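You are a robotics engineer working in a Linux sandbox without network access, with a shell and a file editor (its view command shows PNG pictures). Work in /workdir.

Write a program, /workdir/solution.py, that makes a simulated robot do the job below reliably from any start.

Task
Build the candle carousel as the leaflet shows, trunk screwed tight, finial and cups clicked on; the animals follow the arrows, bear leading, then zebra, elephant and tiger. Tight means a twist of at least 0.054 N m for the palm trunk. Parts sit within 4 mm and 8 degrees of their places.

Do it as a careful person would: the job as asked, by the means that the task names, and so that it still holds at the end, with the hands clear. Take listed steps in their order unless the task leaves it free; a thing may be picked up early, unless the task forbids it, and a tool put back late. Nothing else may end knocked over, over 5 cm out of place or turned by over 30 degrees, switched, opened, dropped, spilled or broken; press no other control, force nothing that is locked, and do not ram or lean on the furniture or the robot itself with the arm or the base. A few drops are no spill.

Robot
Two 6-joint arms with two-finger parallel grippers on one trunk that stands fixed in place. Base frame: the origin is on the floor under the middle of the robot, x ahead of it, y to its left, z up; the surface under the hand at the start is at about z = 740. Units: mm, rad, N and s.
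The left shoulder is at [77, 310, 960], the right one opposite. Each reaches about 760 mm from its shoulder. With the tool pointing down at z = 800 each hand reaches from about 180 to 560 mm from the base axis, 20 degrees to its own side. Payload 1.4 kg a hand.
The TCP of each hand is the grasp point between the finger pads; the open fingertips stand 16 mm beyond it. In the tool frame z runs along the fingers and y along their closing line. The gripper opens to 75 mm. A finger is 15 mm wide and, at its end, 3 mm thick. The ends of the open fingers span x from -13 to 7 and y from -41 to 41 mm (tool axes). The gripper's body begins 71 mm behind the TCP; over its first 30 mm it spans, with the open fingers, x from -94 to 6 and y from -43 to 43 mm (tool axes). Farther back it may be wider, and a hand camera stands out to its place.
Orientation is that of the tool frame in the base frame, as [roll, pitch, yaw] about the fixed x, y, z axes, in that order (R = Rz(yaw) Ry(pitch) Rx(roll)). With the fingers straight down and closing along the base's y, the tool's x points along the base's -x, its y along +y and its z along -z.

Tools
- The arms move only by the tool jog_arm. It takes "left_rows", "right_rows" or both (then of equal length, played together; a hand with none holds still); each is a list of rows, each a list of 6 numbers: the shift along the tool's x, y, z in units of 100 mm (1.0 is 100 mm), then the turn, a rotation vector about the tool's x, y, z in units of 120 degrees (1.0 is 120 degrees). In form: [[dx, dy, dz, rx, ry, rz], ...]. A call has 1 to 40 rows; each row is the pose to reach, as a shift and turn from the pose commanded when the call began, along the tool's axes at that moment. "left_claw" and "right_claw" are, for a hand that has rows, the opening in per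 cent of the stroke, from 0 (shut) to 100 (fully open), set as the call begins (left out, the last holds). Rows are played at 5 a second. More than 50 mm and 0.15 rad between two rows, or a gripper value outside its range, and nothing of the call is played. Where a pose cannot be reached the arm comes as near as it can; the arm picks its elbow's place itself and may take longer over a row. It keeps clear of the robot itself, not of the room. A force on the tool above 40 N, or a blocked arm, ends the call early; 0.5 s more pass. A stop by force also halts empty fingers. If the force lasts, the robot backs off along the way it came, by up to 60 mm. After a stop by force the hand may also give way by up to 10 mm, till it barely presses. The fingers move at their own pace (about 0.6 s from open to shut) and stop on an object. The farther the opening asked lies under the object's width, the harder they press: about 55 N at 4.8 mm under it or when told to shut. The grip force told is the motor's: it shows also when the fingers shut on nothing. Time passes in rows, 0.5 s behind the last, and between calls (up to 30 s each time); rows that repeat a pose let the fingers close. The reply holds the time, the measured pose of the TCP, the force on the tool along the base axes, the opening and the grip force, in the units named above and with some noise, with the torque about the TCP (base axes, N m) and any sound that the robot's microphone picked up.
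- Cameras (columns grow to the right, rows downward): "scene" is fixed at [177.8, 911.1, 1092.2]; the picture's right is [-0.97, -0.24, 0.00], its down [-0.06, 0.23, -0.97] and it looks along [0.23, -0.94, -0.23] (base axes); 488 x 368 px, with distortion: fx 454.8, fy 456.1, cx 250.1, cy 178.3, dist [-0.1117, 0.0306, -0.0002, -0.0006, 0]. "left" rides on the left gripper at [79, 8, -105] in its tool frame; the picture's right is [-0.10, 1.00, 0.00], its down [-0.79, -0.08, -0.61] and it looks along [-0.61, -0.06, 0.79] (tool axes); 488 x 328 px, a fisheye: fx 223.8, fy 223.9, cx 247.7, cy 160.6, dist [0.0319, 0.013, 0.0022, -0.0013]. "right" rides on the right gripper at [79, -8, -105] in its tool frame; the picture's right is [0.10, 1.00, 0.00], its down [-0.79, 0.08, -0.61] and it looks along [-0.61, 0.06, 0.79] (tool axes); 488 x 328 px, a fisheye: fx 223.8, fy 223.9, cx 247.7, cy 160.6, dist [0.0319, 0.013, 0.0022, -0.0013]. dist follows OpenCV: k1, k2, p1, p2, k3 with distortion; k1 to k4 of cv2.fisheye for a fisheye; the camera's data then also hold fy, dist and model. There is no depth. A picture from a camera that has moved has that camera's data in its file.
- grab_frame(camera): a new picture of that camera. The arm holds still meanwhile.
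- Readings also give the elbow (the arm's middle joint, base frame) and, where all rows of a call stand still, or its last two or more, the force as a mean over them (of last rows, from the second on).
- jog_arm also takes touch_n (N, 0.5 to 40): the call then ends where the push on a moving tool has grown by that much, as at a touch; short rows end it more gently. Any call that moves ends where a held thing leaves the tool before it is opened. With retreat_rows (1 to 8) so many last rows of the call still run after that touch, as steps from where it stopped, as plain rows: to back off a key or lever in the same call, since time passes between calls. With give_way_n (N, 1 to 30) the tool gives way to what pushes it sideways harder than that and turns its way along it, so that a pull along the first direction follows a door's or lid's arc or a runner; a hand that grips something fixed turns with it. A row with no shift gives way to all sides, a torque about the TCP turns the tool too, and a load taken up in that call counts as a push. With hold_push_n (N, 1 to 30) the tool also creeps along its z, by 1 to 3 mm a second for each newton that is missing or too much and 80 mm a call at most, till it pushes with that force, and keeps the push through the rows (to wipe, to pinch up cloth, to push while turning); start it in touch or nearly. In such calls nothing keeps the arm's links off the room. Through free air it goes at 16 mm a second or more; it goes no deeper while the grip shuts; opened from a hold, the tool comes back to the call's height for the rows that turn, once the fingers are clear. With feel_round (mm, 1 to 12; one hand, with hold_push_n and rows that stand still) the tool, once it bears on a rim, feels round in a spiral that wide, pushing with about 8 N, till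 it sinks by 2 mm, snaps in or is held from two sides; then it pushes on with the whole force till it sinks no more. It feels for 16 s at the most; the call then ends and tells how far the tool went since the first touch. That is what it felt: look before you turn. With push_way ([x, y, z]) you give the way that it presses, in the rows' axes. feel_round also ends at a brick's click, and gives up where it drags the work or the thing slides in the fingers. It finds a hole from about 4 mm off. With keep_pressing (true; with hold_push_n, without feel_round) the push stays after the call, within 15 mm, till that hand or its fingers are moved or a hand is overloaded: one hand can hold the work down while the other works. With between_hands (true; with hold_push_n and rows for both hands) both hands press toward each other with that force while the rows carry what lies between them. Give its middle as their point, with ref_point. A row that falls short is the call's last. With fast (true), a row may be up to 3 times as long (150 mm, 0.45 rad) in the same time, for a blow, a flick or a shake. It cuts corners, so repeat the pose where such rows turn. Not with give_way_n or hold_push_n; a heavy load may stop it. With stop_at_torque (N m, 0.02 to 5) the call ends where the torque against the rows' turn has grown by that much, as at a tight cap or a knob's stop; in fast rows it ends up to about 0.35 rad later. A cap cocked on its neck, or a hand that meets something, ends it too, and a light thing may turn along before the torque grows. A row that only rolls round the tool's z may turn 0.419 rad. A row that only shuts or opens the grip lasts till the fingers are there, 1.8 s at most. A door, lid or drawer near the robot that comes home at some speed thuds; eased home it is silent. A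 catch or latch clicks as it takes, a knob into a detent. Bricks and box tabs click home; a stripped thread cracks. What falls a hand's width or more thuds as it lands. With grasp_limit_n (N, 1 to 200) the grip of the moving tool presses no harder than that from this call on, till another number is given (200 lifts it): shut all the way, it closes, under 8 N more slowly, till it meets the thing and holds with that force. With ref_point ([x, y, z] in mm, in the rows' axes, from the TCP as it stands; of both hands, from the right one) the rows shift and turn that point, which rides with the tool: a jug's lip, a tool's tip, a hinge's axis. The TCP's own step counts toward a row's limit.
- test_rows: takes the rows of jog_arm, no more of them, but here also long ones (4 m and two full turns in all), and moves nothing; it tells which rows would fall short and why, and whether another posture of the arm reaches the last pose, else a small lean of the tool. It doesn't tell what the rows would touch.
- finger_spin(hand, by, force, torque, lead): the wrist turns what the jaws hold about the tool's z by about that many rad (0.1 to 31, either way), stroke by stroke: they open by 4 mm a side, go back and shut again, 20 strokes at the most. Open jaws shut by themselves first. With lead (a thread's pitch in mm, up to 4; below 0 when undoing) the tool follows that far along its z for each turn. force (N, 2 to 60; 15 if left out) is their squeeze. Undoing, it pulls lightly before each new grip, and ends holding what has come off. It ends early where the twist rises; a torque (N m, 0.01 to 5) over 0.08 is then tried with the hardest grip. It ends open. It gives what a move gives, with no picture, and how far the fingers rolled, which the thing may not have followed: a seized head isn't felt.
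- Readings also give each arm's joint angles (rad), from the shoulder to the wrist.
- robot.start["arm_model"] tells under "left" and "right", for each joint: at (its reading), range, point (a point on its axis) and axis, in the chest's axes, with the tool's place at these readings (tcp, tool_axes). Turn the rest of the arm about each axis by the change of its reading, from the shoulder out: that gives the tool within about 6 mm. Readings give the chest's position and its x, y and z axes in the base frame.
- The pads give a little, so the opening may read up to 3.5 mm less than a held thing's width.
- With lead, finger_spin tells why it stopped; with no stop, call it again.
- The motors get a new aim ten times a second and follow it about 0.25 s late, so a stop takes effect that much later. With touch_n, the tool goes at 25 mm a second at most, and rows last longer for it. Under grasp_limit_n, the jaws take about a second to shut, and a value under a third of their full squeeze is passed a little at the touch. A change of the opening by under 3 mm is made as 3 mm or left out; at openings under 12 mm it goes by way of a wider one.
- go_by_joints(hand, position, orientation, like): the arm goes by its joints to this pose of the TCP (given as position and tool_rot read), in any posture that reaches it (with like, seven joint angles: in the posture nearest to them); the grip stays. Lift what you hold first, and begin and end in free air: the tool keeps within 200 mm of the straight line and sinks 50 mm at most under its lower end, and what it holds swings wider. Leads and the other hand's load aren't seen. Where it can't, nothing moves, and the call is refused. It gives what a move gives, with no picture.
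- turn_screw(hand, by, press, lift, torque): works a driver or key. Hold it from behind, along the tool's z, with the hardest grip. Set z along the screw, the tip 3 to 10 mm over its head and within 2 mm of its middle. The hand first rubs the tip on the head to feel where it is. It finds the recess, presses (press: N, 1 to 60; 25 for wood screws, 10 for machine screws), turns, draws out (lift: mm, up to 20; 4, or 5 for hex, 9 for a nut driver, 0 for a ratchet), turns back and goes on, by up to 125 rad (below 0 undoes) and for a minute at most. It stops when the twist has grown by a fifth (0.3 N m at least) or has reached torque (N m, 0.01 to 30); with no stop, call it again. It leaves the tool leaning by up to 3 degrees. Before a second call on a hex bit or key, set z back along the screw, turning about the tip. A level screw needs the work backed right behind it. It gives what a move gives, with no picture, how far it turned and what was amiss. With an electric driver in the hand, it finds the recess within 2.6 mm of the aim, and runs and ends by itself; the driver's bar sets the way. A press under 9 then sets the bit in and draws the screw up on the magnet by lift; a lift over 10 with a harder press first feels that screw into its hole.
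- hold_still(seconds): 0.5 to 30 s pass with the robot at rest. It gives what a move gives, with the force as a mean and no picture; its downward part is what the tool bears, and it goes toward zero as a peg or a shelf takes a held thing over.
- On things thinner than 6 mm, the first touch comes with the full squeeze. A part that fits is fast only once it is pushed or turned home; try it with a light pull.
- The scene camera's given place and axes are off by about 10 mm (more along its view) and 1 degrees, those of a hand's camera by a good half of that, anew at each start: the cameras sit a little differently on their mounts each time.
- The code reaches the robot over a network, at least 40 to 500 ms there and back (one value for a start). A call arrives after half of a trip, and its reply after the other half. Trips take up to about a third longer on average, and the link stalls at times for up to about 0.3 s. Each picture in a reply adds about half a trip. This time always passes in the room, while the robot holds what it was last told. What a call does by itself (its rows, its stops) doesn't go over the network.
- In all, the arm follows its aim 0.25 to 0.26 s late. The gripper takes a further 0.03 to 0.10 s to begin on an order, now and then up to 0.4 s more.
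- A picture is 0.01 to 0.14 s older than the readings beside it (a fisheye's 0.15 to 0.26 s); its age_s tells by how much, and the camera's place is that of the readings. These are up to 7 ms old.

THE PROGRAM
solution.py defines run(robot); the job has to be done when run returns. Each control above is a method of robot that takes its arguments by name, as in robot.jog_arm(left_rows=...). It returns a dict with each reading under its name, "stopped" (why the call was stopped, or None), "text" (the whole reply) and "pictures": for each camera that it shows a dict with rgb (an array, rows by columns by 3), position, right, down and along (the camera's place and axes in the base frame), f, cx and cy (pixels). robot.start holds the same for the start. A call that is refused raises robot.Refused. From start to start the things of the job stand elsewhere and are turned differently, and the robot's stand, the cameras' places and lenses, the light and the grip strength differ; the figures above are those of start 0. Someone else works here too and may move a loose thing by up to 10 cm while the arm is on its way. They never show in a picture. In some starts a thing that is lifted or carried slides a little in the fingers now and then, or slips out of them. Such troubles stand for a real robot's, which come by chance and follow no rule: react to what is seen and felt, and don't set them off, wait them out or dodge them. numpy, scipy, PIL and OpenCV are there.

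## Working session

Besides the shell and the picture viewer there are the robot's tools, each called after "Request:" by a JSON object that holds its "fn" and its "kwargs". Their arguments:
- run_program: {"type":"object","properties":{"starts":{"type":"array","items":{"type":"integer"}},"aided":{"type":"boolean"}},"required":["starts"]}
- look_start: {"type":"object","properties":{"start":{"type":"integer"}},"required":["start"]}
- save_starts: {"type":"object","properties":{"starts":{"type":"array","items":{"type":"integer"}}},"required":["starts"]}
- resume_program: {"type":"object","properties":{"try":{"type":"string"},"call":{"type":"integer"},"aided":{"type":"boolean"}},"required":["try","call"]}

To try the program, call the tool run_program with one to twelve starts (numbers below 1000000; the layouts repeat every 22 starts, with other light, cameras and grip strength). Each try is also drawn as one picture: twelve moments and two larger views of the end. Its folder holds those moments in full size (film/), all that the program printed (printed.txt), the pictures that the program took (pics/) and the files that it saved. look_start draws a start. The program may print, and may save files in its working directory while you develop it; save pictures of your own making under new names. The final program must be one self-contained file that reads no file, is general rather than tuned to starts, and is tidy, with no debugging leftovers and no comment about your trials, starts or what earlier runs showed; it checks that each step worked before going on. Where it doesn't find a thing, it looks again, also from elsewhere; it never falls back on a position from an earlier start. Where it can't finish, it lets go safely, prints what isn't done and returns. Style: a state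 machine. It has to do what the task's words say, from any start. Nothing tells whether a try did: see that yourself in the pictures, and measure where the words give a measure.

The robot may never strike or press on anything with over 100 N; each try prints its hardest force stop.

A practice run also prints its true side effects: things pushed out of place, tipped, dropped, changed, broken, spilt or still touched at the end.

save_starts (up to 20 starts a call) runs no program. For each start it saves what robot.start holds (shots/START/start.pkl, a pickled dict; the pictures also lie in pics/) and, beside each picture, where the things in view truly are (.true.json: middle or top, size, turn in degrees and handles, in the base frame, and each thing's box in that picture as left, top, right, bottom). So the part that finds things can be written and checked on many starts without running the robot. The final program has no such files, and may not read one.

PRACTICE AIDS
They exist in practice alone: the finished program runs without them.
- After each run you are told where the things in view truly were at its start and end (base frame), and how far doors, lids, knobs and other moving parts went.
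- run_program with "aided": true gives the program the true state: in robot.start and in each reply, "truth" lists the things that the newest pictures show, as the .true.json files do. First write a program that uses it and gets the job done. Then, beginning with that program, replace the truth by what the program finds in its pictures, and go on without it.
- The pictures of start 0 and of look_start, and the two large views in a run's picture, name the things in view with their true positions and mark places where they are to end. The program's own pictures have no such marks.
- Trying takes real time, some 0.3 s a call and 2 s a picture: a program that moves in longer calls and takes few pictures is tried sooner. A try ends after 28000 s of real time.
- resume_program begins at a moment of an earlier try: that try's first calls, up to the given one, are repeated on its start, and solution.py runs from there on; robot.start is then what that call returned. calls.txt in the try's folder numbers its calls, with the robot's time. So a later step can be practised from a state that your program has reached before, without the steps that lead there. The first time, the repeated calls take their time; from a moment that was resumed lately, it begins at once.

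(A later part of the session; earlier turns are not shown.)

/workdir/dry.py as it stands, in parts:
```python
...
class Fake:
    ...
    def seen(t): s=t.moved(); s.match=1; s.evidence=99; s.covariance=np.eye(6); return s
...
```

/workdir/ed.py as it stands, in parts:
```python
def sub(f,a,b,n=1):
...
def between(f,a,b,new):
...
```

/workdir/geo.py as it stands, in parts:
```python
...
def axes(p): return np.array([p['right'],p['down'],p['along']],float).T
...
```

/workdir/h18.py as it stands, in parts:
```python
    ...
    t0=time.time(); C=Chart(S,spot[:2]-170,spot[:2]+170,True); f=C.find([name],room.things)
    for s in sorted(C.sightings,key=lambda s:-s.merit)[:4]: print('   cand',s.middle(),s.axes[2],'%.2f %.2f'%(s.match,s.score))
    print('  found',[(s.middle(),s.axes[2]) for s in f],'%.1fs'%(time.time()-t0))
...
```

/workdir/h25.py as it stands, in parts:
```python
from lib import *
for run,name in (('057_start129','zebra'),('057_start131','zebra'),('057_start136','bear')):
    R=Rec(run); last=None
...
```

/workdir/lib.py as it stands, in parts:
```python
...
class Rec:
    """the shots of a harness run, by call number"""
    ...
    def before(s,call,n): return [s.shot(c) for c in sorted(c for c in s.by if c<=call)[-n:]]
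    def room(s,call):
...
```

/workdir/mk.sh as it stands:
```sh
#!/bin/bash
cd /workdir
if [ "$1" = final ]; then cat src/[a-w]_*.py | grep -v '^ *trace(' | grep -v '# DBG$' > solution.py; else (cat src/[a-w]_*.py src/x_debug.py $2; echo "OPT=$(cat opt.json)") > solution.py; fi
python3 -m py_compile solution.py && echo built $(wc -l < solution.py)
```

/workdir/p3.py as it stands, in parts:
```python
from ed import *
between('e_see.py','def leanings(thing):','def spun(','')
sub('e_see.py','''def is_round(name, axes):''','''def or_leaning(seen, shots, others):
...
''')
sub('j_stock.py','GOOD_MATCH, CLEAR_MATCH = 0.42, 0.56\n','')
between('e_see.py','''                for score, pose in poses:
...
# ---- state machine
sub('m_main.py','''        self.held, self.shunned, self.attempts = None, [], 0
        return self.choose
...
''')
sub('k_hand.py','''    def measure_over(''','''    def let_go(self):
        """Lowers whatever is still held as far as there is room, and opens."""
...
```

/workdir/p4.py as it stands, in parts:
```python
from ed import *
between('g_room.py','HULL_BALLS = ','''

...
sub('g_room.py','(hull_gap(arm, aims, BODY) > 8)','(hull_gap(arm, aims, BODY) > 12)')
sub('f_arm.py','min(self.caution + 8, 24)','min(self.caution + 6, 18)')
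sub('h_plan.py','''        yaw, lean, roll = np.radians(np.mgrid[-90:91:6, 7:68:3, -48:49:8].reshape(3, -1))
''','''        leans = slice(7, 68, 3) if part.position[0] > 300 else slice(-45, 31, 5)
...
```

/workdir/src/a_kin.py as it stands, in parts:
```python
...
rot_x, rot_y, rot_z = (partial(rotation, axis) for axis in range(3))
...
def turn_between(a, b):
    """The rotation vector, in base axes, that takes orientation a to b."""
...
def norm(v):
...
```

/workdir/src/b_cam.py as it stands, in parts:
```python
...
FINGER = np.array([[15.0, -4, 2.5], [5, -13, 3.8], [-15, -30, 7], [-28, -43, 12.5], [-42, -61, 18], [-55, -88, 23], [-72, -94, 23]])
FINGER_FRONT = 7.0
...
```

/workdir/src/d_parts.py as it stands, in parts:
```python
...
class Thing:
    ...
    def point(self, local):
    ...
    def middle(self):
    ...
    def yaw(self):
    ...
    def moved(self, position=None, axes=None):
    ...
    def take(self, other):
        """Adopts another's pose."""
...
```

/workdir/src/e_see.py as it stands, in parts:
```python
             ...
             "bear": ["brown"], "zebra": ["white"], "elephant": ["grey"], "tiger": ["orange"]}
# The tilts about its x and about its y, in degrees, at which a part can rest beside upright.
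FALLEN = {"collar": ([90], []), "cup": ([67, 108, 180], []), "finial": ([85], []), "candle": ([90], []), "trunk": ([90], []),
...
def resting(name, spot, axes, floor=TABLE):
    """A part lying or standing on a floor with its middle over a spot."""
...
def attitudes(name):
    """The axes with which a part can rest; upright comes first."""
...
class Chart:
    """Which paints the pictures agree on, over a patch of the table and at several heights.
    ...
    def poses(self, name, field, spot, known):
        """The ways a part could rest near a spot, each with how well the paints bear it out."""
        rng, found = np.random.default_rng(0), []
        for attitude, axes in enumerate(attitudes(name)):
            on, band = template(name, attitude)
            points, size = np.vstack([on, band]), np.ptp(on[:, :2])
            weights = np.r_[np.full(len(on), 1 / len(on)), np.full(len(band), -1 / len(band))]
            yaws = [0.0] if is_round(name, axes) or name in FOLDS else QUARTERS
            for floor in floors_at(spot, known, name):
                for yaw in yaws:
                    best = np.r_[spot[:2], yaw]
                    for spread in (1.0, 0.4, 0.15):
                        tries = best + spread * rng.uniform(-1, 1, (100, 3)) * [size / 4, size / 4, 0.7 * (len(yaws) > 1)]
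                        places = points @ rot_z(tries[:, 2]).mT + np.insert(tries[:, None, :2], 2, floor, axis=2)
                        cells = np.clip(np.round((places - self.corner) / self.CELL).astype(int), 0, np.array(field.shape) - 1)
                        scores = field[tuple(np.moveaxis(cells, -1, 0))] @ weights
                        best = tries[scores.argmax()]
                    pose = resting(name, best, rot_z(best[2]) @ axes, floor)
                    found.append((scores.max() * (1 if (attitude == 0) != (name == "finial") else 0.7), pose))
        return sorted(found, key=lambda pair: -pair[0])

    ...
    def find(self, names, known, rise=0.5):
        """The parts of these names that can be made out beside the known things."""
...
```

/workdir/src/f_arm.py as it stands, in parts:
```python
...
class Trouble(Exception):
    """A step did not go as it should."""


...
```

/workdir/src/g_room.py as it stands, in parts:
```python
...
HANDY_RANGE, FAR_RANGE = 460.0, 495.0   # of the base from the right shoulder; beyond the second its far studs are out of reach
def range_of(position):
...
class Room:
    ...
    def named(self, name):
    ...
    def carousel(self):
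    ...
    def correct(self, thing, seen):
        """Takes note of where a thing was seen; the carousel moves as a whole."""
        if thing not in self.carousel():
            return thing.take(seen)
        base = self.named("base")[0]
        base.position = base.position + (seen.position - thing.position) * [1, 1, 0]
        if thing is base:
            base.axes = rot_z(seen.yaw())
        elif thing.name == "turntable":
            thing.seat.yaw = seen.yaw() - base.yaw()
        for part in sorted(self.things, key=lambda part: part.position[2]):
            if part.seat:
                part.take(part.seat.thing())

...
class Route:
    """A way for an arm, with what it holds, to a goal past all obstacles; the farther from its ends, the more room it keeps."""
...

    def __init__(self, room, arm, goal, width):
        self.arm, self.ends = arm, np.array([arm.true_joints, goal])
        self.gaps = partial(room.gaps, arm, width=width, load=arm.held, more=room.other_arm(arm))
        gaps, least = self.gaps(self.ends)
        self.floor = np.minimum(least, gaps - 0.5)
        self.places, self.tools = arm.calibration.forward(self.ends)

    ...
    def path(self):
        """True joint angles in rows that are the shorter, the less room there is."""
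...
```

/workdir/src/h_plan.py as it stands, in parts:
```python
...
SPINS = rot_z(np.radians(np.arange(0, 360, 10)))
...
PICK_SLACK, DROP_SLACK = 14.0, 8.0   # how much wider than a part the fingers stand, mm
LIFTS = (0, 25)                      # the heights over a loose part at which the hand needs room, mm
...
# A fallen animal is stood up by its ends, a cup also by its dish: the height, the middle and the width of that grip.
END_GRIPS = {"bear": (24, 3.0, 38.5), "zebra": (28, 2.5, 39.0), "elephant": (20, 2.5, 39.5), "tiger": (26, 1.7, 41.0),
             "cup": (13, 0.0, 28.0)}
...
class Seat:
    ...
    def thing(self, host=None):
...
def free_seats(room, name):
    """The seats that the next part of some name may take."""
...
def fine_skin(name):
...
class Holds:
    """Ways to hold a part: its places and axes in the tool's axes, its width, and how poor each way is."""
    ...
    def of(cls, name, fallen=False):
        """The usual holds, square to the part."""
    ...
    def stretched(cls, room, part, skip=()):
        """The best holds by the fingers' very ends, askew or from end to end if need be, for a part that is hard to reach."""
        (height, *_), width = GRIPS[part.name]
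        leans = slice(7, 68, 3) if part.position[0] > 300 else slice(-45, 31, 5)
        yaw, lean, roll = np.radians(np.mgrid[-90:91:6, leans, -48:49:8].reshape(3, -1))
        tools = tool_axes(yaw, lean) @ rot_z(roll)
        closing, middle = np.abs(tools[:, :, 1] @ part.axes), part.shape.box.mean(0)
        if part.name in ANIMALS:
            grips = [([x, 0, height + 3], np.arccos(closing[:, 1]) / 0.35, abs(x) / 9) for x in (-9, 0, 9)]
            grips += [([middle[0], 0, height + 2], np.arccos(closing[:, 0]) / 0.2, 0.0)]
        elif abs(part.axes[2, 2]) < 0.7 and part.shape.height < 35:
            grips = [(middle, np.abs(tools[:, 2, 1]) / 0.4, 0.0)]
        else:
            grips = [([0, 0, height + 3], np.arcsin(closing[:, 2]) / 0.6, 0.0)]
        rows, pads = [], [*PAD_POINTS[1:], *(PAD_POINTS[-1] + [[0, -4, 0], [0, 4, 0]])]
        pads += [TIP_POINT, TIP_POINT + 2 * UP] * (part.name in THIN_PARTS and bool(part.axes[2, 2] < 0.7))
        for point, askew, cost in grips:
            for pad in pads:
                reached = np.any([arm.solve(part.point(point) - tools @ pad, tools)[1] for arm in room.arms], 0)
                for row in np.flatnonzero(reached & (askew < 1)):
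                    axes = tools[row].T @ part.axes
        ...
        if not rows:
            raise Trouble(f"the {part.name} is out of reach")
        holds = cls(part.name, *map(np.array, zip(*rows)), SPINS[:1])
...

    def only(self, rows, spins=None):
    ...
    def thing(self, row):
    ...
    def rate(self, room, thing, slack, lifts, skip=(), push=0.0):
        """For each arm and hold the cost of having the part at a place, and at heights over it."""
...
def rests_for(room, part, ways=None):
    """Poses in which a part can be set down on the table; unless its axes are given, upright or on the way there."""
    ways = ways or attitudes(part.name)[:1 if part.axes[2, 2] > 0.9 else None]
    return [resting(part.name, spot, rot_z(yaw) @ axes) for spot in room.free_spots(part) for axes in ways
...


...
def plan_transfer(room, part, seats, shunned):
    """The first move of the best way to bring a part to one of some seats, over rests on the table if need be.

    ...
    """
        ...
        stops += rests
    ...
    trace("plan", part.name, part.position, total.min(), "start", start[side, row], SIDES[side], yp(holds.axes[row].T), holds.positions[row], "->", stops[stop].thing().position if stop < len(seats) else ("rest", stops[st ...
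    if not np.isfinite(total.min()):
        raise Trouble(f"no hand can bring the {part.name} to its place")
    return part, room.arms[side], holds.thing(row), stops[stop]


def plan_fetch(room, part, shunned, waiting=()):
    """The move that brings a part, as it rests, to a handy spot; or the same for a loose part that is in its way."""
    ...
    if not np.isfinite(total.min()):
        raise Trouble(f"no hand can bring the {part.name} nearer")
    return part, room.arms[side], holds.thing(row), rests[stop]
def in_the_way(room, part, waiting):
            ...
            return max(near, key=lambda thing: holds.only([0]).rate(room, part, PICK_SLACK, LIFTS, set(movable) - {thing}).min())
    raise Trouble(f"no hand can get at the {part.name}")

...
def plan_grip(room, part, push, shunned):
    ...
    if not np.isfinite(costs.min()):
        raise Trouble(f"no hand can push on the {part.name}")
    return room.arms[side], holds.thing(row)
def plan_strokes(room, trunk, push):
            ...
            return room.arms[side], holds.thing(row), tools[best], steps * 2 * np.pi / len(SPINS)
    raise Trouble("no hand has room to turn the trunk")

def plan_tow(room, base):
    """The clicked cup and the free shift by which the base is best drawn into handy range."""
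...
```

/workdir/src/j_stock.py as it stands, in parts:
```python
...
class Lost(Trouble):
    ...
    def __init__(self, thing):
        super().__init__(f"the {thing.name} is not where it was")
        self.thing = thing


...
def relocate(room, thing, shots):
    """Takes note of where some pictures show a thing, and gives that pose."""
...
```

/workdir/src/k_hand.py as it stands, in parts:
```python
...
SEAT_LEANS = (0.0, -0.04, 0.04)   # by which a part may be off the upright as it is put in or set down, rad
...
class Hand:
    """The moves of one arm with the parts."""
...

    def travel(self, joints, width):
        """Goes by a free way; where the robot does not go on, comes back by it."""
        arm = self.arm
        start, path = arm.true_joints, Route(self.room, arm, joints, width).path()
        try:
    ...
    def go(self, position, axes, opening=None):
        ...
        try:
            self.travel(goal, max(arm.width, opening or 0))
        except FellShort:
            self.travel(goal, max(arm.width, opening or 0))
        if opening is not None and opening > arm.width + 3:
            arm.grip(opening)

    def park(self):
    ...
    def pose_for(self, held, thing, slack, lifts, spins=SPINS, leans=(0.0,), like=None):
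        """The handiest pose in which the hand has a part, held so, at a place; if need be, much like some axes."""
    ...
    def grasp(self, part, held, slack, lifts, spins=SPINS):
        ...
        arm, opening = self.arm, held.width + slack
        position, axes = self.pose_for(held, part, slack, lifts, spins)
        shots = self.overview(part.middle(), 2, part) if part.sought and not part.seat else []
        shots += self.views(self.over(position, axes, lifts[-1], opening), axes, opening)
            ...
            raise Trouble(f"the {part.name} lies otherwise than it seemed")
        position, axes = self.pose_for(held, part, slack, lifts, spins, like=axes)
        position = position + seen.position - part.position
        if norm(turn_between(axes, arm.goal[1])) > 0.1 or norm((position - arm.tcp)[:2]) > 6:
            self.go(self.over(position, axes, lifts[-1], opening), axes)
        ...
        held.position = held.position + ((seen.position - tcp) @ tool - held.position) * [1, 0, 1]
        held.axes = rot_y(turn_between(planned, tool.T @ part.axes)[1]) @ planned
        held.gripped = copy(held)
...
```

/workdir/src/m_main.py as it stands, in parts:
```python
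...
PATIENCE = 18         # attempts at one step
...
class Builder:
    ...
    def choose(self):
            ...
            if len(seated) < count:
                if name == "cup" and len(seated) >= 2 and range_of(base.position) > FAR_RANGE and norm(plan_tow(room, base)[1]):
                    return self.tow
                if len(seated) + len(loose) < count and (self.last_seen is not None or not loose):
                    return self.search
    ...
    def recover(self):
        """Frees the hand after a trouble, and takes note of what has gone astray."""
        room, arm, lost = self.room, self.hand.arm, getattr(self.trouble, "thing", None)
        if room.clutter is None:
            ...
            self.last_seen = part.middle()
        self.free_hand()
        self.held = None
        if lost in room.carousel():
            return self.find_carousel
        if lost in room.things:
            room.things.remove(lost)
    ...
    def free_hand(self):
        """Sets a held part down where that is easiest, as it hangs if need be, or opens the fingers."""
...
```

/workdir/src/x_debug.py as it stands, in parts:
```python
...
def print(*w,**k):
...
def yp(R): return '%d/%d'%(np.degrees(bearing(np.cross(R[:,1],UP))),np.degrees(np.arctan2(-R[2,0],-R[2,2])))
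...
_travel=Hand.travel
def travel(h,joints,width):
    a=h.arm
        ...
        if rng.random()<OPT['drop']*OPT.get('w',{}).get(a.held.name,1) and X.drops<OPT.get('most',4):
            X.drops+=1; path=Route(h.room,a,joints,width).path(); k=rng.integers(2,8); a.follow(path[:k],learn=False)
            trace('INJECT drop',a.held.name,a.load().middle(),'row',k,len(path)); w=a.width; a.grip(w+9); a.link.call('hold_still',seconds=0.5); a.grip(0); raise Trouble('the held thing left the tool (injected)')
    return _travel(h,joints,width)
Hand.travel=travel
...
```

```bash
cd /workdir && cat > e1.py <<'E'
from ed import *
sub('f_arm.py','''    """A step did not go as it should."""
''','''    """A step did not go as it should; some thing may have to be looked for anew."""

    def __init__(self, message, thing=None):
        super().__init__(message)
        self.thing = thing
''')
sub('j_stock.py','''        super().__init__(f"the {thing.name} is not where it was")
        self.thing = thing
''','''        super().__init__(f"the {thing.name} is not where it was", thing)
''')
sub('m_main.py','''getattr(self.trouble, "thing", None)''','''self.trouble.thing''')
sub('m_main.py','''        self.free_hand()
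        self.held = None
        if lost in''','''        self.free_hand()
        self.held = None
        if self.attempts % 3 == 0:
            self.hand.park()
        if lost in''')
sub('k_hand.py','def travel(self, joints, width):','def travel(self, joints):')
sub('k_hand.py','Route(self.room, arm, joints, width).path()','Route(self.room, arm, joints).path()')
sub('k_hand.py','''        try:
            self.travel(goal, max(arm.width, opening or 0))
        except FellShort:
            self.travel(goal, max(arm.width, opening or 0))
''','''        try:
            self.travel(goal)
        except FellShort:
            self.travel(goal)
''')
sub('g_room.py','def __init__(self, room, arm, goal, width):','def __init__(self, room, arm, goal):')
sub('g_room.py','partial(room.gaps, arm, width=width,','partial(room.gaps, arm, width=arm.width,')
sub('x_debug.py','def travel(h,joints,width):','def travel(h,joints):')
sub('x_debug.py','Route(h.room,a,joints,width)','Route(h.room,a,joints)')
sub('x_debug.py','_travel(h,joints,width)','_travel(h,joints)')
sub('g_room.py','''        """Takes note of where a thing was seen; the carousel moves as a whole."""
        if thing not in self.carousel():
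            return thing.take(seen)
''','''        """Takes note of where a thing was seen; what hardly leans counts as upright, and the carousel moves as a whole."""
        if thing not in self.carousel():
            return thing.take(seen.moved(axes=rot_z(seen.yaw())) if seen.axes[2, 2] > np.cos(0.11) else seen)
''')
sub('k_hand.py','''        position, axes = self.pose_for(held, part, slack, lifts, spins, like=axes)
        position = position + seen.position - part.position
''','''        position, axes = self.pose_for(held, part, slack, lifts, spins, SEAT_LEANS, axes)
        position = seen.point((position - part.position) @ part.axes)
''')
sub('k_hand.py','turn_between(planned, tool.T @ part.axes)[1]','turn_between(planned, tool.T @ seen.axes)[1]')
sub('k_hand.py','''        position, axes = self.pose_for(held, part, slack, lifts, spins)
        shots = self.overview''','''        position, axes = self.pose_for(held, part, slack, lifts, spins)
        shots = self.overview''')
sub('h_plan.py','''    if not np.isfinite(total.min()):
        raise Trouble(f"no hand can bring the {part.name} to its place")
    return part''','''    if not np.isfinite(onward.min()):
        raise Trouble(f"no hand can reach the place for the {part.name}", seats[0].host)
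    if not np.isfinite(total.min()):
        return plan_fetch(room, part, shunned)
    return part''')
sub('h_plan.py','''bring the {part.name} nearer")''','''bring the {part.name} nearer", part)''')
sub('h_plan.py','''can get at the {part.name}")''','''can get at the {part.name}", part)''')
sub('h_plan.py','''is out of reach")''','''is out of reach", part)''')
sub('h_plan.py','''can push on the {part.name}")''','''can push on the {part.name}", part)''')
sub('h_plan.py','''room to turn the trunk")''','''room to turn the trunk", trunk)''')
sub('h_plan.py','"zebra": (28, 2.5, 39.0)','"zebra": (18, -2.8, 29.0)')
sub('h_plan.py','''            grips += [([middle[0], 0, height + 2], np.arccos(closing[:, 0]) / 0.2, 0.0)]
''','''            grips += [([END_GRIPS[part.name][1], 0, END_GRIPS[part.name][0] + 1], np.arccos(closing[:, 0]) / 0.2, 0.0)]
''')
between('e_see.py','# The tilts about its x','TOPS = ','''# The tilts about its x and about its y, in degrees, at which a part can rest beside upright; the likelier ones come first.
FALLEN = {"collar": ([90], []), "cup": ([67, 108, 180], []), "finial": ([85], []), "candle": ([90], []), "trunk": ([90], []),
          "bear": ([-93, 93], [73, -86, 183, 130, 210]), "zebra": ([-93, 93], [78, -85, 208, 129]),
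          "elephant": ([-93, 93], [82, -84, 189, 130, 212]), "tiger": ([-93, 93], [75, -81, 178, 134])}
''')
sub('e_see.py','for attitude, axes in enumerate(attitudes(name)):','for attitude, axes in enumerate(attitudes(name)[:None if self.thorough else 4]):')
sub('h_plan.py','[:1 if part.axes[2, 2] > 0.9 else None]','[:1 if part.axes[2, 2] > 0.9 else 6]')
E
python e1.py; cat ed.py; grep -n "TOPS = " src/e_see.py; ./mk.sh dbg; grep -n "Route(\|\.travel(" src/*.py dry.py
for s in 126 127 128 133 130; do echo == $s; grep -n -B7 -A3 "no room\|shut to\|verify: the" runs/057_start$s/log.txt | grep -v "watched\|aligned" | cut -c1-190 | head -50; done
```

```text
def sub(f,a,b,n=1):
    f='/workdir/src/'+f if not f.startswith('/') else f
    s=open(f).read(); assert a in s,(f,a); open(f,'w').write(s.replace(a,b) if n==0 else s.replace(a,b,n))
def between(f,a,b,new):
    f='/workdir/src/'+f; s=open(f).read(); i=s.index(a); j=s.index(b,i+1) if b else len(s); open(f,'w').write(s[:i]+new+s[j:])
12:TOPS = {"rack": [RACK_TOP, RACK_FLOOR], "base": [BASE_TOP], "turntable": [DISC_TOP]}
built 2868
src/k_hand.py:38:        start, path = arm.true_joints, Route(self.room, arm, joints).path()
src/k_hand.py:55:            self.travel(goal)
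src/k_hand.py:57:            self.travel(goal)
src/x_debug.py:58:            X.drops+=1; path=Route(h.room,a,joints).path(); k=rng.integers(2,8); a.follow(path[:k],learn=False)
== 126
37-95 t159 cpu44 VERIFY collar
38-  101 sight base [ 532.5 -113.9  740.2] moved [ 0.5 -0.2  0.3] [-0.   0.  -0.2] 0.70 460.54
39-  101 on seat collar [-0.7 -0.5  2. ] [ 0.4 -0.7 -0. ] 0.70 evidence 190.02
40-101 t164 cpu44 PLAN turntable
41-  101 fetch finial [653.1 -40.2 748.8] 8.92 start 4.52 right width 30.00 hold 4.20 -> [ 351.7 -334.1  749. ]
42-101 t164 cpu51 PICK finial
43-  108 sight finial [652.4 -40.2 748.1] moved [-0.7  0.  -0.7] [-0.4 -0.5 -2.3] 0.70 195.05
44:!! 108 pick: no room for the right hand at the finial
45-108 t178 cpu51 RECOVER finial
46-109 t179 cpu51 PLAN turntable
47-  109 fetch finial [652.4 -40.2 748.1] 8.96 start 4.55 right width 30.00 hold 4.24 -> [361.3 165.8 749. ]
== 127
360-840 t1560 cpu96 INSERT cup
363-  853 sight base [ 500.5 -167.7  739.3] moved [ 1.5  0.1 -0.7] [-0.   0.   0.2] 0.69 508.19
366-  853 in hand 16.30 [ 1.   0.3 -1.4] [-0.   0.6  0. ] 0.78 views 2 total [0.3 0.3 1.5] -6.11
367:!! 853 insert: no room for the left hand at the cup
368-853 t1586 cpu98 RECOVER cup
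370-  860 in hand 16.30 [ 0.1 -0.3 -1.1] [ 0.2 -0.3 -0.1] 0.66 views 1 total [ 0.4 -0.   0.4] -6.36
--
394-  915 CALL jog_arm None snap []
395-  915 pushed 27.00 [-0.3  3.1 -1.9] [-3.3 -4.5  1.1] 1
396-915 t1702 cpu103 VERIFY cup
397-918 t1707 cpu103 PLAN cup
398-  918 plan cup [367.4 231.2 739.8] 11.96 start 9.16 right 0/-45 [-18.4   0.   25.4] -> [ 559.1 -216.7  758. ]
399-918 t1707 cpu105 PICK cup
400-  930 sight cup [365.3 231.  739.8] moved [-2.1 -0.2 -0. ] [ 0. -0. -0.] 0.75 354.36
401:!! 935 pick: the fingers shut to 26 mm on the cup
402-935 t1737 cpu106 RECOVER cup
403-936 t1739 cpu106 PLAN cup
404-  936 plan cup [365.3 231.  739.8] 13.68 start 1.72 right 0/40 [16.7  0.  26.9] -> ('rest', array([375., -30., 740.]))
== 128
361-824 t1237 cpu98 INSERT cup
364-  837 sight base [ 513.1 -145.7  739.4] moved [ 1.1 -1.8 -0.6] [ 0.   0.  -0.2] 0.60 453.23
367-  837 in hand 16.30 [-0.5 -0.  -0.8] [ 0.  -5.8 -0.1] 0.73 views 2 total [-1.3  0.4 -0.9] -6.30
368:!! 837 insert: no room for the right hand at the cup
369-837 t1270 cpu101 RECOVER cup
371-  844 in hand 16.30 [-0.4  0.   1.2] [ 0.1  0.3 -0.1] 0.73 views 1 total [-1.7  0.4  0.3] -6.03
== 133
394-945 t1424 cpu103 INSERT cup
397-  958 sight base [ 494.1 -141.8  739.1] moved [ 0.1  2.3 -0.9] [ 0.   0.  -0.3] 0.55 425.08
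400-  958 in hand 16.60 [ 1.9  0.2 -2.8] [ 0.5  0.7 -0.6] 0.78 views 2 total [-0.   1.6 -0.7] -8.29
401:!! 958 insert: no room for the left hand at the cup
402-958 t1456 cpu105 RECOVER cup
404-  965 in hand 16.60 [ 0.5  0.5 -0.5] [-0.7  0.4  0.8] 0.69 views 1 total [ 0.4  2.1 -1.3] -7.90
== 130
166-  406 in hand 16.80 [-0.6  0.5  2.7] [-0.1 -1.7  0.2] 0.86 views 2 total [ 3.  -0.6 -1.8] 0.06
167-  412 peck trunk 14/59 [ 1.1  0.4 -0. ] [-0.6  0.6  2.6] to [ 1.7  0.4 -1.5] [-0.6  0.3  1.5] |T [568.0, -124.0, 881.0] 1 [ 563.3 -123.4  879.9] MISS
168-  414 press trunk to [-0.1 -0.4 -5.4] [ 0.7 -0.5  0.7] IN2
169-  415 lowered to 3.50 3.50 |T [567.0, -125.0, 877.0] 1 [ 561.9 -124.   875.9] [-1.8 -1.4  1.5]
170-417 t593 cpu70 VERIFY trunk
171-  423 sight turntable [ 562.4 -123.5  774. ] moved [0. 0. 0.] [0. 0. 0.] 0.00 0.00
172:!! 423 verify: the turntable is not where it was
173-423 t599 cpu70 RECOVER trunk
174-424 t600 cpu70 FIND_CAROUSEL trunk
175-  435 sight base [ 563.4 -123.1  739.1] moved [ 0.9  0.5 -0.9] [ 0.   0.  -0.4] 0.77 630.84
```

```bash
cd /workdir && (timeout 280 python h21.py 1 zebra > o1.txt 2>&1 &) ; timeout 280 python h21.py 2 bear > o2.txt 2>&1; sleep 5; cat o1.txt o2.txt
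```

```text
zebra [ 0.  -1.  -0.1] [454. 170.] zebl w30 -0.1 zebl w30 -0.1 zebl w30 -0.1 zebl w30 -0.1 zebl w30 -0.1 zebl w30 -0.1 39s
zebra [ 0.  -1.  -0.1] [ 432. -320.] zebr w30 -0.1 zebr w30 -0.1 zebr w30 -0.1 zebr w30 -0.1 zebr w30 -0.1 zebr w30 -0.1 38s
zebra [ 0.  -1.  -0.1] [444. 188.] zebl w30 -0.1 zebl w30 -0.1 zebl w30 -0.1 zebl w30 -0.1 zebl w30 -0.1 zebl w30 -0.1 35s
zebra [ 0.   1.  -0.1] [ 626. -310.] *** no hand can get at the zebra 1s
zebra [ 0.   1.  -0.1] [ 511. -253.] zebr w30 -0.1 zebr w30 -0.1 zebr w30 -0.1 zebr w30 -0.1 zebr w30 -0.1 zebr w30 -0.1 38s
zebra [ 0.   1.  -0.1] [ 420. -336.] zebr w30 -0.1 zebr w30 -0.1 zebr w30 -0.1 zebr w30 -0.1 zebr w30 -0.1 zebr w30 -0.1 39s
zebra [-1.   0.   0.2] [ 467. -282.] zebr w13 0.2 zebr w13 1.0 zebr w13 SEAT 11s
zebra [-1.   0.   0.2] [420.  -1.] zebr w13 1.0 zebr w13 SEAT 6s
zebra [-1.   0.   0.2] [408. 185.] zebr w13 1.0 zebr w13 SEAT 5s
zebra [1.  0.  0.1] [ 618. -279.] zebr w13 1.0 zebr w13 SEAT 6s
zebra [1.  0.  0.1] [ 640. -243.] zebr w18 0.1 zebr w13 1.0 zebr w13 SEAT 7s
bear [ 0.  -1.  -0.1] [424.   2.] bear w38 1.0 bear w13 1.0 bear w13 SEAT 8s
bear [ 0.  -1.  -0.1] [501. 180.] beal w38 -0.1 bear w38 1.0 bear w13 1.0 bear w13 SEAT 15s
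bear [ 0.  -1.  -0.1] [439.  16.] beal w39 -0.1 bear w38 1.0 bear w13 SEAT 8s
bear [ 0.   1.  -0.1] [449.  16.] beal w39 -0.1 beal w38 -0.1 bear w38 1.0 bear w13 SEAT 16s
bear [ 0.   1.  -0.1] [406. 184.] beal w38 1.0 bear w13 SEAT 7s
bear [ 0.   1.  -0.1] [478. -30.] beal w38 -0.1 bear w38 1.0 bear w13 SEAT 14s
bear [-1.   0.   0.3] [ 627. -264.] bear w13 SEAT 0s
bear [-1.   0.   0.3] [ 626. -364.] bear w15 0.3 beal w13 1.0 bear w13 SEAT 8s
bear [-1.   0.   0.3] [434.   1.] bear w13 0.3 bear w13 SEAT 6s
bear [1.  0.  0.1] [ 407. -132.] bear w13 1.0 bear w13 SEAT 6s
bear [1.  0.  0.1] [ 628. -374.] bear w13 1.0 bear w13 SEAT 6s
bear [1.  0.  0.1] [628. 166.] beal w18 0.1 bear w13 1.0 bear w13 SEAT 8s
bear [ 0.1  0.  -1. ] [439. -47.] bear w38 -0.1 beal w38 1.0 beal w13 1.0 bear w13 SEAT 15s
bear [ 0.1  0.  -1. ] [507. 171.] bear w16 -1.0 beal w16 0.1 bear w13 1.0 bear w13 SEAT 21s
bear [ 0.1  0.  -1. ] [457.   7.] beal w16 -1.0 bear w16 0.1 bear w13 1.0 bear w13 SEAT 22s
bear [-0.8  0.  -0.6] [ 440. -291.] bear w13 0.3 bear w13 SEAT 7s
bear [-0.8  0.  -0.6] [ 494. -230.] bear w13 0.3 bear w13 SEAT 7s
bear [-0.8  0.  -0.6] [391.   3.] bear w13 0.3 bear w13 SEAT 7s
bear [ 0.5  0.  -0.9] [424. -41.] bear w16 0.1 bear w13 1.0 bear w13 SEAT 15s
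bear [ 0.5  0.  -0.9] [626. 193.] beal w24 -0.9 bear w16 0.1 bear w13 1.0 bear w13 SEAT 16s
bear [ 0.5  0.  -0.9] [394. -13.] bear w16 0.1 bear w13 1.0 bear w13 SEAT 14s
```

```bash
cd /workdir && cat > h29.py <<'E'
from lib import *
import lib,time
R=Rec('056_start114'); room=R.room(313); room.things=[t for t in room.things if t.name in('base','rack')]
for g in [(8,0,30),(10,-1,32),(12,-1,32),(14,-1,32),(16,-2.8,29),(16,-1,32),(28,2.5,39),(32,3,38),(34,4,36)]:
    lib.END_GRIPS['zebra']=g; Holds.of.__func__.cache_clear() if hasattr(Holds.of,'__func__') else None
    H=Holds.of('zebra',True); H=H.only(H.widths>20); o=[]
    best=lambda ax: np.min([H.rate(room,resting('zebra',np.array([380.,-300,740]),rot_z(y)@ax),PICK_SLACK,LIFTS).min(0) for y in np.arange(7)*0.9],0)
    up=best(attitudes('zebra')[0])
    for k in (1,2):
        c=up+best(attitudes('zebra')[k]); r=c.argmin(); o.append('%d ok, best %.1f %s %s'%(np.isfinite(c).sum(),c.min(),lib.yp(H.axes[r].T),H.positions[r].round()))
        if np.isfinite(c.min()):
            P=H.positions[r]+fine_skin('zebra')@H.axes[r].T; x,y,z=P.T; m=(z<16)&(x<FINGER_FRONT)&(x>np.interp(-z,-FINGER[:,0],FINGER[:,1])); Q=fine_skin('zebra')[m]
            o.append('rear %s front %s'%(Q[Q[:,0]<Q[:,0].min()+.7].mean(0).round(),Q[Q[:,0]>Q[:,0].max()-.7].mean(0).round()))
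    print(g,len(H.widths),*o,sep=' | ')
E
python h29.py; grep -n "^FINGER" -A3 src/*.py | head
```

```text
(8, 0, 30) | 366 | 0 ok, best inf -90/-175 [-1.  0. -1.] | 0 ok, best inf -90/-175 [-1.  0. -1.]
(10, -1, 32) | 392 | 1 ok, best 7.7 -90/-40 [-5.  1. 21.] | rear [-17.  -6.  22.] front [15. -8.  7.] | 1 ok, best 7.7 90/-40 [-5. -1. 21.] | rear [-17.   6.  22.] front [15.  8.  7.]
(12, -1, 32) | 390 | 1 ok, best 7.3 -90/-40 [-6.  1. 23.] | rear [-17.  -6.  22.] front [15. -8.  8.] | 1 ok, best 7.2 90/-40 [-6. -1. 23.] | rear [-17.   6.  22.] front [15.  8.  8.]
(14, -1, 32) | 374 | 1 ok, best 7.0 -90/-40 [-7.  1. 24.] | rear [-17.  -6.  22.] front [12. -6. 27.] | 1 ok, best 6.8 90/-40 [-7. -1. 24.] | rear [-17.   6.  22.] front [12.  6. 27.]
(16, -2.8, 29) | 50 | 0 ok, best inf -90/-160 [-5.  3. -8.] | 0 ok, best inf -90/-160 [-5.  3. -8.]
(16, -1, 32) | 354 | 0 ok, best inf -90/-175 [ -1.   1. -13.] | 0 ok, best inf -90/-175 [ -1.   1. -13.]
(28, 2.5, 39) | 576 | 4 ok, best 6.1 90/59 [26.  2. 28.] | rear [-16.  -6.  26.] front [22. -6. 33.] | 4 ok, best 5.9 90/-40 [-16.   2.  35.] | rear [-16.   6.  25.] front [22.  6. 33.]
(32, 3, 38) | 576 | 3 ok, best 5.7 90/59 [29.  3. 30.] | rear [-15.  -6.  29.] front [22. -6. 33.] | 3 ok, best 6.1 -90/59 [29. -3. 30.] | rear [-15.   6.  29.] front [22.  6. 33.]
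(34, 4, 36) | 318 | 2 ok, best 5.5 90/59 [31.  4. 31.] | rear [-12.  -6.  32.] front [22. -6. 33.] | 2 ok, best 6.0 -90/59 [31. -4. 31.] | rear [-12.   6.  32.] front [22.  6. 33.]
src/b_cam.py:108:FINGER = np.array([[15.0, -4, 2.5], [5, -13, 3.8], [-15, -30, 7], [-28, -43, 12.5], [-42, -61, 18], [-55, -88, 23], [-72, -94, 23]])
src/b_cam.py:109:FINGER_FRONT = 7.0
src/b_cam.py-110-
src/b_cam.py-111-
src/b_cam.py-112-def disc(radius):
--
src/g_room.py:24:FINGER_BALLS = finger_balls()
src/g_room.py-25-PALM_BALLS = np.vstack([row_of_balls([-82, y, -72], [-6, y, -72], 5, 14) for y in (-32, -11, 11, 32)]
src/g_room.py-26-                       + [row_of_balls([-44, 0, -100], [-44, 0, -190], 5, 31), [-82, 0, -98, 20],
src/g_room.py-27-                          row_of_balls([-5, 0, -123], [62, 0, -123], 7, 8)])
```

```bash
cd /workdir && sed -i 's/^for g in .*/for g in [(13,-2,31),(14,-2,31),(14,-2,32),(13,-1.5,32),(13.5,-1.5,32),(15,-1.5,32)]:/' h29.py && python h29.py; grep -n "tiger\|elephant" runs/057_start137/log.txt | grep "found\|plan\|gripped" | cut -c1-180; grep -n -B12 "shut to 26" runs/057_start127/log.txt | head -0; python see.py 057_start127 cup 930:3; sed -n 395,410p runs/057_start127/log.txt | cut -c1-200; sed -n 925,937p runs/057_start127/calls.txt
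```

```text
(13, -2, 31) | 374 | 1 ok, best 7.2 -90/-40 [-7.  2. 23.] | rear [-17.  -6.  22.] front [12. -6. 27.] | 1 ok, best 7.1 90/-40 [-7. -2. 23.] | rear [-17.   6.  22.] front [12.  6. 27.]
(14, -2, 31) | 374 | 1 ok, best 7.0 -90/-40 [-7.  2. 24.] | rear [-17.  -6.  22.] front [12. -6. 27.] | 1 ok, best 6.8 90/-40 [-7. -2. 24.] | rear [-17.   6.  22.] front [12.  6. 27.]
(14, -2, 32) | 374 | 1 ok, best 7.0 -90/-40 [-7.  2. 24.] | rear [-17.  -6.  22.] front [12. -6. 27.] | 1 ok, best 6.8 90/-40 [-7. -2. 24.] | rear [-17.   6.  22.] front [12.  6. 27.]
(13, -1.5, 32) | 374 | 1 ok, best 7.2 -90/-40 [-7.  2. 23.] | rear [-17.  -6.  22.] front [12. -6. 27.] | 1 ok, best 7.1 90/-40 [-7. -2. 23.] | rear [-17.   6.  22.] front [12.  6. 27.]
(13.5, -1.5, 32) | 374 | 1 ok, best 7.1 -90/-40 [-7.  2. 24.] | rear [-17.  -6.  22.] front [12. -6. 27.] | 1 ok, best 7.0 90/-40 [-7. -2. 24.] | rear [-17.   6.  22.] front [12.  6. 27.]
(15, -1.5, 32) | 358 | 0 ok, best inf -90/-175 [ -1.   2. -12.] | 0 ok, best inf -90/-175 [ -1.   2. -12.]
14:  62 found elephant [343.8 159.3 740.9] [0. 0. 1.] 0.74 0.61
15:  62 found tiger [390.2 -49.3 740.6] [ 0. -0.  1.] 0.71 0.58
94:  225 plan elephant [343.5 159.7 740.2] 2.60 start 1.51 right 180/45 [17.  0. 20.] -> [ 497.3 -100.1  778. ]
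97:  238 gripped elephant [1.4 2.1 4.3] 11.40 [-0.1 -0.1  0.2] |T [349.0, 158.0, 761.0] 1 [343.6 159.8 761.1] 125/45
113:  256 found elephant [447.6 -10.3 740.8] [ 0. -0.  1.] 0.72 0.63
115:  256 plan elephant [447.6 -10.3 740.8] 2.11 start 1.44 right 180/20 [ 8.2  0.  29.6] -> [ 497.3 -100.1  778. ]
119:  270 gripped elephant [-0.6 -0.2  0.5] 11.40 [ 0.   0.2 -0.9] |T [449.0, -12.0, 761.0] 0 [447.8 -10.3 761.9] 83/20
133:  295 plan tiger [389.9 -49.2 740.2] 1.28 start 0.51 left 180/45 [17.  0. 20.] -> [544.3 -82.3 778. ]
136:  310 gripped tiger [ 0.1 -0.6  0.8] 11.20 [0. 0. 0.] |T [393.0, -49.0, 758.0] 0 [391.1 -48.6 758.8] -81/45
147:  330 found tiger [402.6 -51.9 740.6] [-0. -0.  1.] 0.68 0.64
149:  330 plan tiger [402.6 -51.9 740.6] 3.68 start 2.65 left 180/40 [15.4  0.  21.4] -> [544.3 -82.3 778. ]
152:  347 gripped tiger [-0.3  0.6 -0. ] 11.40 [-0.4  0.4 -1. ] |T [405.0, -52.0, 758.0] 0 [403.1 -51.5 759.2] -78/39
  915 pushed 27.00 [-0.3  3.1 -1.9] [-3.3 -4.5  1.1] 1
915 t1702 cpu103 VERIFY cup
918 t1707 cpu103 PLAN cup
  918 plan cup [367.4 231.2 739.8] 11.96 start 9.16 right 0/-45 [-18.4   0.   25.4] -> [ 559.1 -216.7  758. ]
918 t1707 cpu105 PICK cup
  930 sight cup [365.3 231.  739.8] moved [-2.1 -0.2 -0. ] [ 0. -0. -0.] 0.75 354.36
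!! 935 pick: the fingers shut to 26 mm on the cup
935 t1737 cpu106 RECOVER cup
936 t1739 cpu106 PLAN cup
  936 plan cup [365.3 231.  739.8] 13.68 start 1.72 right 0/40 [16.7  0.  26.9] -> ('rest', array([375., -30., 740.]))
936 t1739 cpu107 PICK cup
  948 tumbled cup 0.71 0.72 [ 0. -0.  1.] 0.84 0.84
  948 sight cup [365.3 230.8 740. ] moved [ 0.  -0.1  0.2] [ 0.  0. -0.] 0.71 443.44
  953 gripped cup [-0.4  0.3 -0.3] 16.70 [ 0.2 -0.3  0.5] |T [454.0, -229.0, 773.0] 0 [365.3 230.8 755. ] 59/39
  955 in hand 16.70 [-1.3  0.8 -0.2] [-0.6 -1.4  0.4] 0.76 views 0 total [-1.3  0.8 -0.2] -1.44
955 t1774 cpu110 SET_DOWN cup
925 1724.0 s jog_arm
926 1724.4 s grab_frame
927 1726.7 s jog_arm
928 1727.2 s grab_frame
929 1729.0 s jog_arm
930 1729.4 s grab_frame
931 1731.4 s jog_arm
932 1732.7 s jog_arm
933 1734.5 s jog_arm
934 1735.8 s jog_arm
935 1737.1 s jog_arm
936 1738.6 s hold_still
937 1746.0 s jog_arm
```

```bash
cd /workdir && cat > e2.py <<'E'
from ed import *
sub('h_plan.py','"zebra": (18, -2.8, 29.0)','"zebra": (13.5, -2.0, 31.0)')
sub('m_main.py','''                if name == "cup" and len(seated) >= 2 and range_of(base.position) > FAR_RANGE and norm(plan_tow(room, base)[1]):
                    return self.tow
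''','''                too_far = name == "cup" and len(seated) >= 2 and range_of(base.position) > FAR_RANGE
                stuck = self.attempts > PATIENCE / 3 and any(cup.fast for cup in room.named("cup"))
                if (too_far or stuck) and norm(plan_tow(room, base)[1]):
                    return self.tow
''')
E
python e2.py; ./mk.sh dbg; cat dry.py | head -60; (timeout 250 python dry.py 3 4 > o1.txt 2>&1 &) ; timeout 250 python dry.py 19 20 > o2.txt 2>&1; sleep 8; tail -12 o1.txt | cut -c1-250; tail -12 o2.txt | cut -c1-250
```

```text
built 2870
# kinematic dry run of the whole state machine, vision stubbed
import lib,sys,time,pickle,traceback
from lib import *
import i6
G=lib.__dict__
_bs=Route.by_search
class Fake:
    class Refused(Exception): pass
    def __init__(s): s.q={}; s.w={k:75. for k in SIDES}; s.calls=0; s.rows=0; s.looks=0; s.B=None
    def reply(s):
        r=dict(t=1,stopped=None,text='',heard='snap' if s.state=='click' else None)
        for side in SIDES:
            j=s.q[side]; way=1 if side=='right' else -1
            r[side+'_joint angles']=[way*j[0],j[1],0,j[2]+np.pi/2,j[3]+np.pi/2,-way*j[4]+np.pi/2,-way*j[5]]; r[side+'_width']=s.w[side]; r[side+'_contact_force']=[0,0,0]
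        return r
def run_layout(k,verbose=False):
    room=i6.world(k); room.clutter=room.clutter[0]; F=Fake(); F.state=''
    for a in room.arms: F.q[a.side]=a.joints
    F.start=F.reply(); B=Builder(F); out=[]; W=[]; NS=[]; t0=time.time()
    B.room.things,B.room.clutter=room.things,room.clutter
    for a,b in zip(B.room.arms,room.arms): a.calibration.values=b.calibration.values; a.locate(); a.goal=a.tcp,a.tool
    def follow(a,path,push=0.,learn=True):
        a.goal=a.calibration.forward(path[-1]); q=a.calibration.motor_joints(path[-1]); a.joints=a.aim=F.q[a.side]=q; a.play=0; a.locate(); F.calls+=1; F.rows+=len(path)
        if F.state=='click' and push: B.link.clicks+=1
        g,l=B.room.gaps(a,np.array(path),a.width,None,more=B.room.other_arm(a))
        g=g[:,:-1]; l=l[:-1]; g=g[:,(2*len(FINGER_BALLS) if F.state in('click','screw','tow') else 0):]
        if g.min()<0 and F.state!='tow':
            i,b=np.unravel_index(g.argmin(),g.shape); b+=len(l)-g.shape[1]; hb=hand_balls(a.side,a.width); p,R=a.calibration.forward(path[i]); P=p+R@hb[min(b,len(hb)-1),:3]
            near=min(B.room.things+[B.room.clutter],key=lambda t:t.distance(P[None],99)[0])
            out.append('<gap%.0f b%d row%d/%d %s %s %s>'%(g.min(),b,i,len(path),F.state,'.'.join(f.name for f in traceback.extract_stack()[-4:-1]),getattr(near,'name','clutter')))
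    def grip(a,o): a.width=F.w[a.side]=max(o,B.held.width-1 if o==0 else 0); F.calls+=1
    def look(a):
        F.calls+=1; F.looks+=1
        class S: covered=False; place=a.tcp+a.tool@MOUNT[a.side][0]
        return S
    Arm.follow=follow; Arm.grip=grip; Arm.look=look; Arm.relax=lambda a:None; Arm.nudge=lambda a,p:None; Arm.anchor=lambda a:None; F.hold_still=lambda **k:F.reply()
    Hand.look_in_hand=lambda *a:None; G['align']=lambda *a:None; G['hand_mask']=G['blade_mask']=lambda *a:False; G['best_fit']=lambda g,*a:g[0][0]
    def seen(t): s=t.moved(); s.match=1; s.evidence=99; s.covariance=np.eye(6); return s
    G['fit']=lambda t,*a:seen(t)
    G['sight']=lambda room,t,shots:seen(t); G['sight_on_seat']=lambda room,p,seat,shots:(p,True); G['follow_turntable']=lambda *a:-3.
    def tr(*w):
        if verbose: print('   ',*[('%.2f'%x if isinstance(x,float) else x) for x in w])
        if w[0]=='plan': out.append('%s%s%.0f/%.0f%s'%(w[1][:3],w[6][0].upper(),w[5],w[3],'r' if isinstance(w[-1],tuple) else ''))
        if w[0]=='fetch': out.append('FETCH:%s%s%.0f(w%d h%.0f)'%(w[1][:3],w[6][0].upper(),w[5],w[8],w[10]))
        if w[0]=='grip plan': out.append('[%s%.0f]'%(w[3][0],w[2]))
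        if w[0]=='watched from': W.append((w[1],w[4],np.degrees(np.arccos(abs(w[2][1])))))
        if w[0]=='towed': out.append('TOW%s %.1f'%(w[2][:2].astype(int),w[3]))
        if w[0]=='peck' and w[1] in('cup','candle'): out.append('(%s)'%w[2])
    def pr(*w):
        m='***'+' '.join(map(str,w))+'***'
        if m not in out[-6:]: out.append(m)
    G['trace']=tr; G['print']=pr
    def bs(r):
        t=time.time(); c=_bs(r); NS.append(time.time()-t); return c
    Route.by_search=bs
    def spy(n):
        f=getattr(B,n)
        def g(): F.state=n; return f()
        g.__name__=n; setattr(B,n,g)
    for n in 'choose plan pick set_down insert verify look_again click screw tow search find_carousel recover inspect finish'.split(): spy(n)
L3 49s c798 r2630 p264 colR1/3 turR1/1 beaL1/14 zebR1/1 eleR1/1 tigL0/8r tigR1/2 truR0/1 croR2/4 fanR2/3 FETCH:finL6(w30 h8) finL3/4 [r2] cupL2/3 (-38/54) [r4] cupR3/4 (41/54) [r4] [r2] TOW[-61 -51] 1.0 cupR2/5 (-91/-40) [r4] cupL6/19r cupR2/5 (118/-
L19 44s c772 r2502 p258 colR2/3 turR1/2 beaR0/7 zebR0/2 eleR1/1 tigR2/3 truL0/1 croR2/4 fanR2/3 FETCH:finL3(w30 h4) finL2/4 [r2] cupR2/4 (27/54) [r4] cupL2/4 (-42/54) [r4] [r2] TOW[-60 -34] 1.0 cupR3/7 (86/60) [r4] cupL2/15r cupR2/7 (126/-34) [r6] ca
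L20 42s c802 r2446 p267 colR2/3 turR1/2 beaR0/16 zebR0/1 eleL0/8r eleR1/1 tigL2/3 truR0/1 croR2/4 fanR2/3 FETCH:finL3(w30 h4) finR2/4 [r2] cupL2/3 (-40/54) [r4] cupR2/3 (39/55) [r4] [r2] TOW[-75 -27] 1.0 cupR3/6 (-100/-39) [r4] cupL2/14r cupR2/6 (129
```

```bash
cd /workdir && sleep 20; cut -c1-420 o1.txt; cat > h24.py <<'E'
from lib import *
import lib,time
R=Rec('057_start135'); room=R.room(916)
part=[t for t in room.named('cup') if not t.seat][0]
p,arm,held,tg=plan_transfer(room,part,free_seats(room,'cup'),[])
seen=relocate(room,part,R.before(925,3)); print(seen.position,seen.axes[:,2],part.axes[:,2])
try: print(Hand(arm,room).pose_for(held,part,PICK_SLACK,LIFTS,SPINS,SEAT_LEANS))
except Trouble as e: print(e)
room=R.room(932); part=[t for t in room.named('cup') if not t.seat][0]
p,arm,held,tg=plan_transfer(room,part,free_seats(room,'cup'),[]); print(arm.side,held.width,tg.position)
R=Rec('057_start136'); room=R.room(171); S=R.before(172,4); spot=np.array([525,-39.])
C=Chart(S,spot-170,spot+170,True); print([(s.middle(),s.axes[2],s.match) for s in C.find(['bear'],room.things)])
for s in sorted(C.sightings,key=lambda s:-s.merit)[:4]: print('   cand',s.middle(),s.axes[2],'%.2f %.2f'%(s.match,s.score))
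E
python h24.py
```

```text
L3 49s c798 r2630 p264 colR1/3 turR1/1 beaL1/14 zebR1/1 eleR1/1 tigL0/8r tigR1/2 truR0/1 croR2/4 fanR2/3 FETCH:finL6(w30 h8) finL3/4 [r2] cupL2/3 (-38/54) [r4] cupR3/4 (41/54) [r4] [r2] TOW[-61 -51] 1.0 cupR2/5 (-91/-40) [r4] cupL6/19r cupR2/5 (118/-30) [r4] canL1/1 (-51/54) canR0/1 (28/59) canR1/3 (-91/-25) canL1/4 (-81/64) ***the carousel is built*** | watch n39 [[220, 280, 350], [6, 16, 21], [16, 31, 76]] search n
L4 56s c817 r2707 p269 colR2/3 turR1/2 beaR1/7 zebR1/1 eleR0/2 tigR1/3 truL0/1 croR2/4 fanR2/3 FETCH:finR4(w27 h3) finL2/12r finR1/1 [r2] cupL2/3 (-38/54) [r4] cupR2/3 (41/54) [r4] [r2] TOW[-68 -57] 1.0 cupL2/14r cupR2/6 (128/-35) [r5] FETCH:cupL4(w21 h3) cupR3/6 (-101/-40) [r4] canL0/1 (-51/54) canR0/1 (28/59) canL1/4 (-81/64) canR1/5 (78/64) ***the carousel is built*** | watch n40 [[220, 280, 350], [3, 16, 20], [14
[734.75  57.45 738.99] [ 0.04 -0.03  1.  ] [0. 0. 1.]
(array([726.5 ,  60.45, 771.79]), array([[-0.47,  0.34,  0.81],
       [ 0.17,  0.94, -0.3 ],
       [-0.87,  0.  , -0.5 ]]))
Traceback (most recent call last):
  File "/workdir/h24.py", line 10, in <module>
    p,arm,held,tg=plan_transfer(room,part,free_seats(room,'cup'),[]); print(arm.side,held.width,tg.position)
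                  ~~~~~~~~~~~~~^^^^^^^^^^^^^^^^^^^^^^^^^^^^^^^^^^^^^
  File "<string>", line 1910, in plan_transfer
  File "<string>", line 1927, in plan_fetch
lib.Trouble: no hand can bring the cup nearer
```

```bash
cd /workdir && sed -i '/^p,arm,held,tg=plan_transfer(room,part,free_seats(room,.cup.),\[\]); print/d' h24.py && python h24.py | tail -5; cat h23.py; (timeout 200 python h21.py 1 zebra > o1.txt 2>&1 &) ; timeout 200 python h23.py 057_start13 2>&1 | cut -c1-220; cat o1.txt
```

```text
[]
   cand [663.81  66.66 775.85] [ 0. -0.  1.] 0.39 0.42
   cand [665.79  65.8  775.76] [0. 0. 1.] 0.28 0.48
   cand [669.86  69.2  775.94] [-0. -0.  1.] 0.30 0.41
   cand [668.02  69.02 775.8 ] [-0.  0.  1.] 0.26 0.39
from lib import *
import lib,time
for d in sorted(glob.glob('runs/%s_start*'%sys.argv[1])):
    R=Rec(os.path.basename(d)); k=min(int(os.path.basename(f)[1:-4]) for f in glob.glob(d+'/m*.pkl')); room=R.room(k)
    S=[R.shot(c) for c in sorted(R.by) if R.by[c]['tag']=='survey']; t0=time.time()
    names=SMALL_THINGS[1]; known=[t for t in room.things if t.name not in names]; f=Chart(S,TABLE_LOW,TABLE_HIGH).find(list(names),known); o=[]
    for t in room.things:
        if t.name in ANIMALS:
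            s=[x for x in f if x.name==t.name]
            o.append('%s %s'%(t.name[0],'NONE' if not s else '%.0fmm %.0fdeg m%.2f'%(norm(s[0].position-t.position),np.degrees(norm(turn_between(s[0].axes,t.axes))),s[0].match)))
    print(d[5:],len(f),' | '.join(o),'%.0fs'%(time.time()-t0),flush=True)
```

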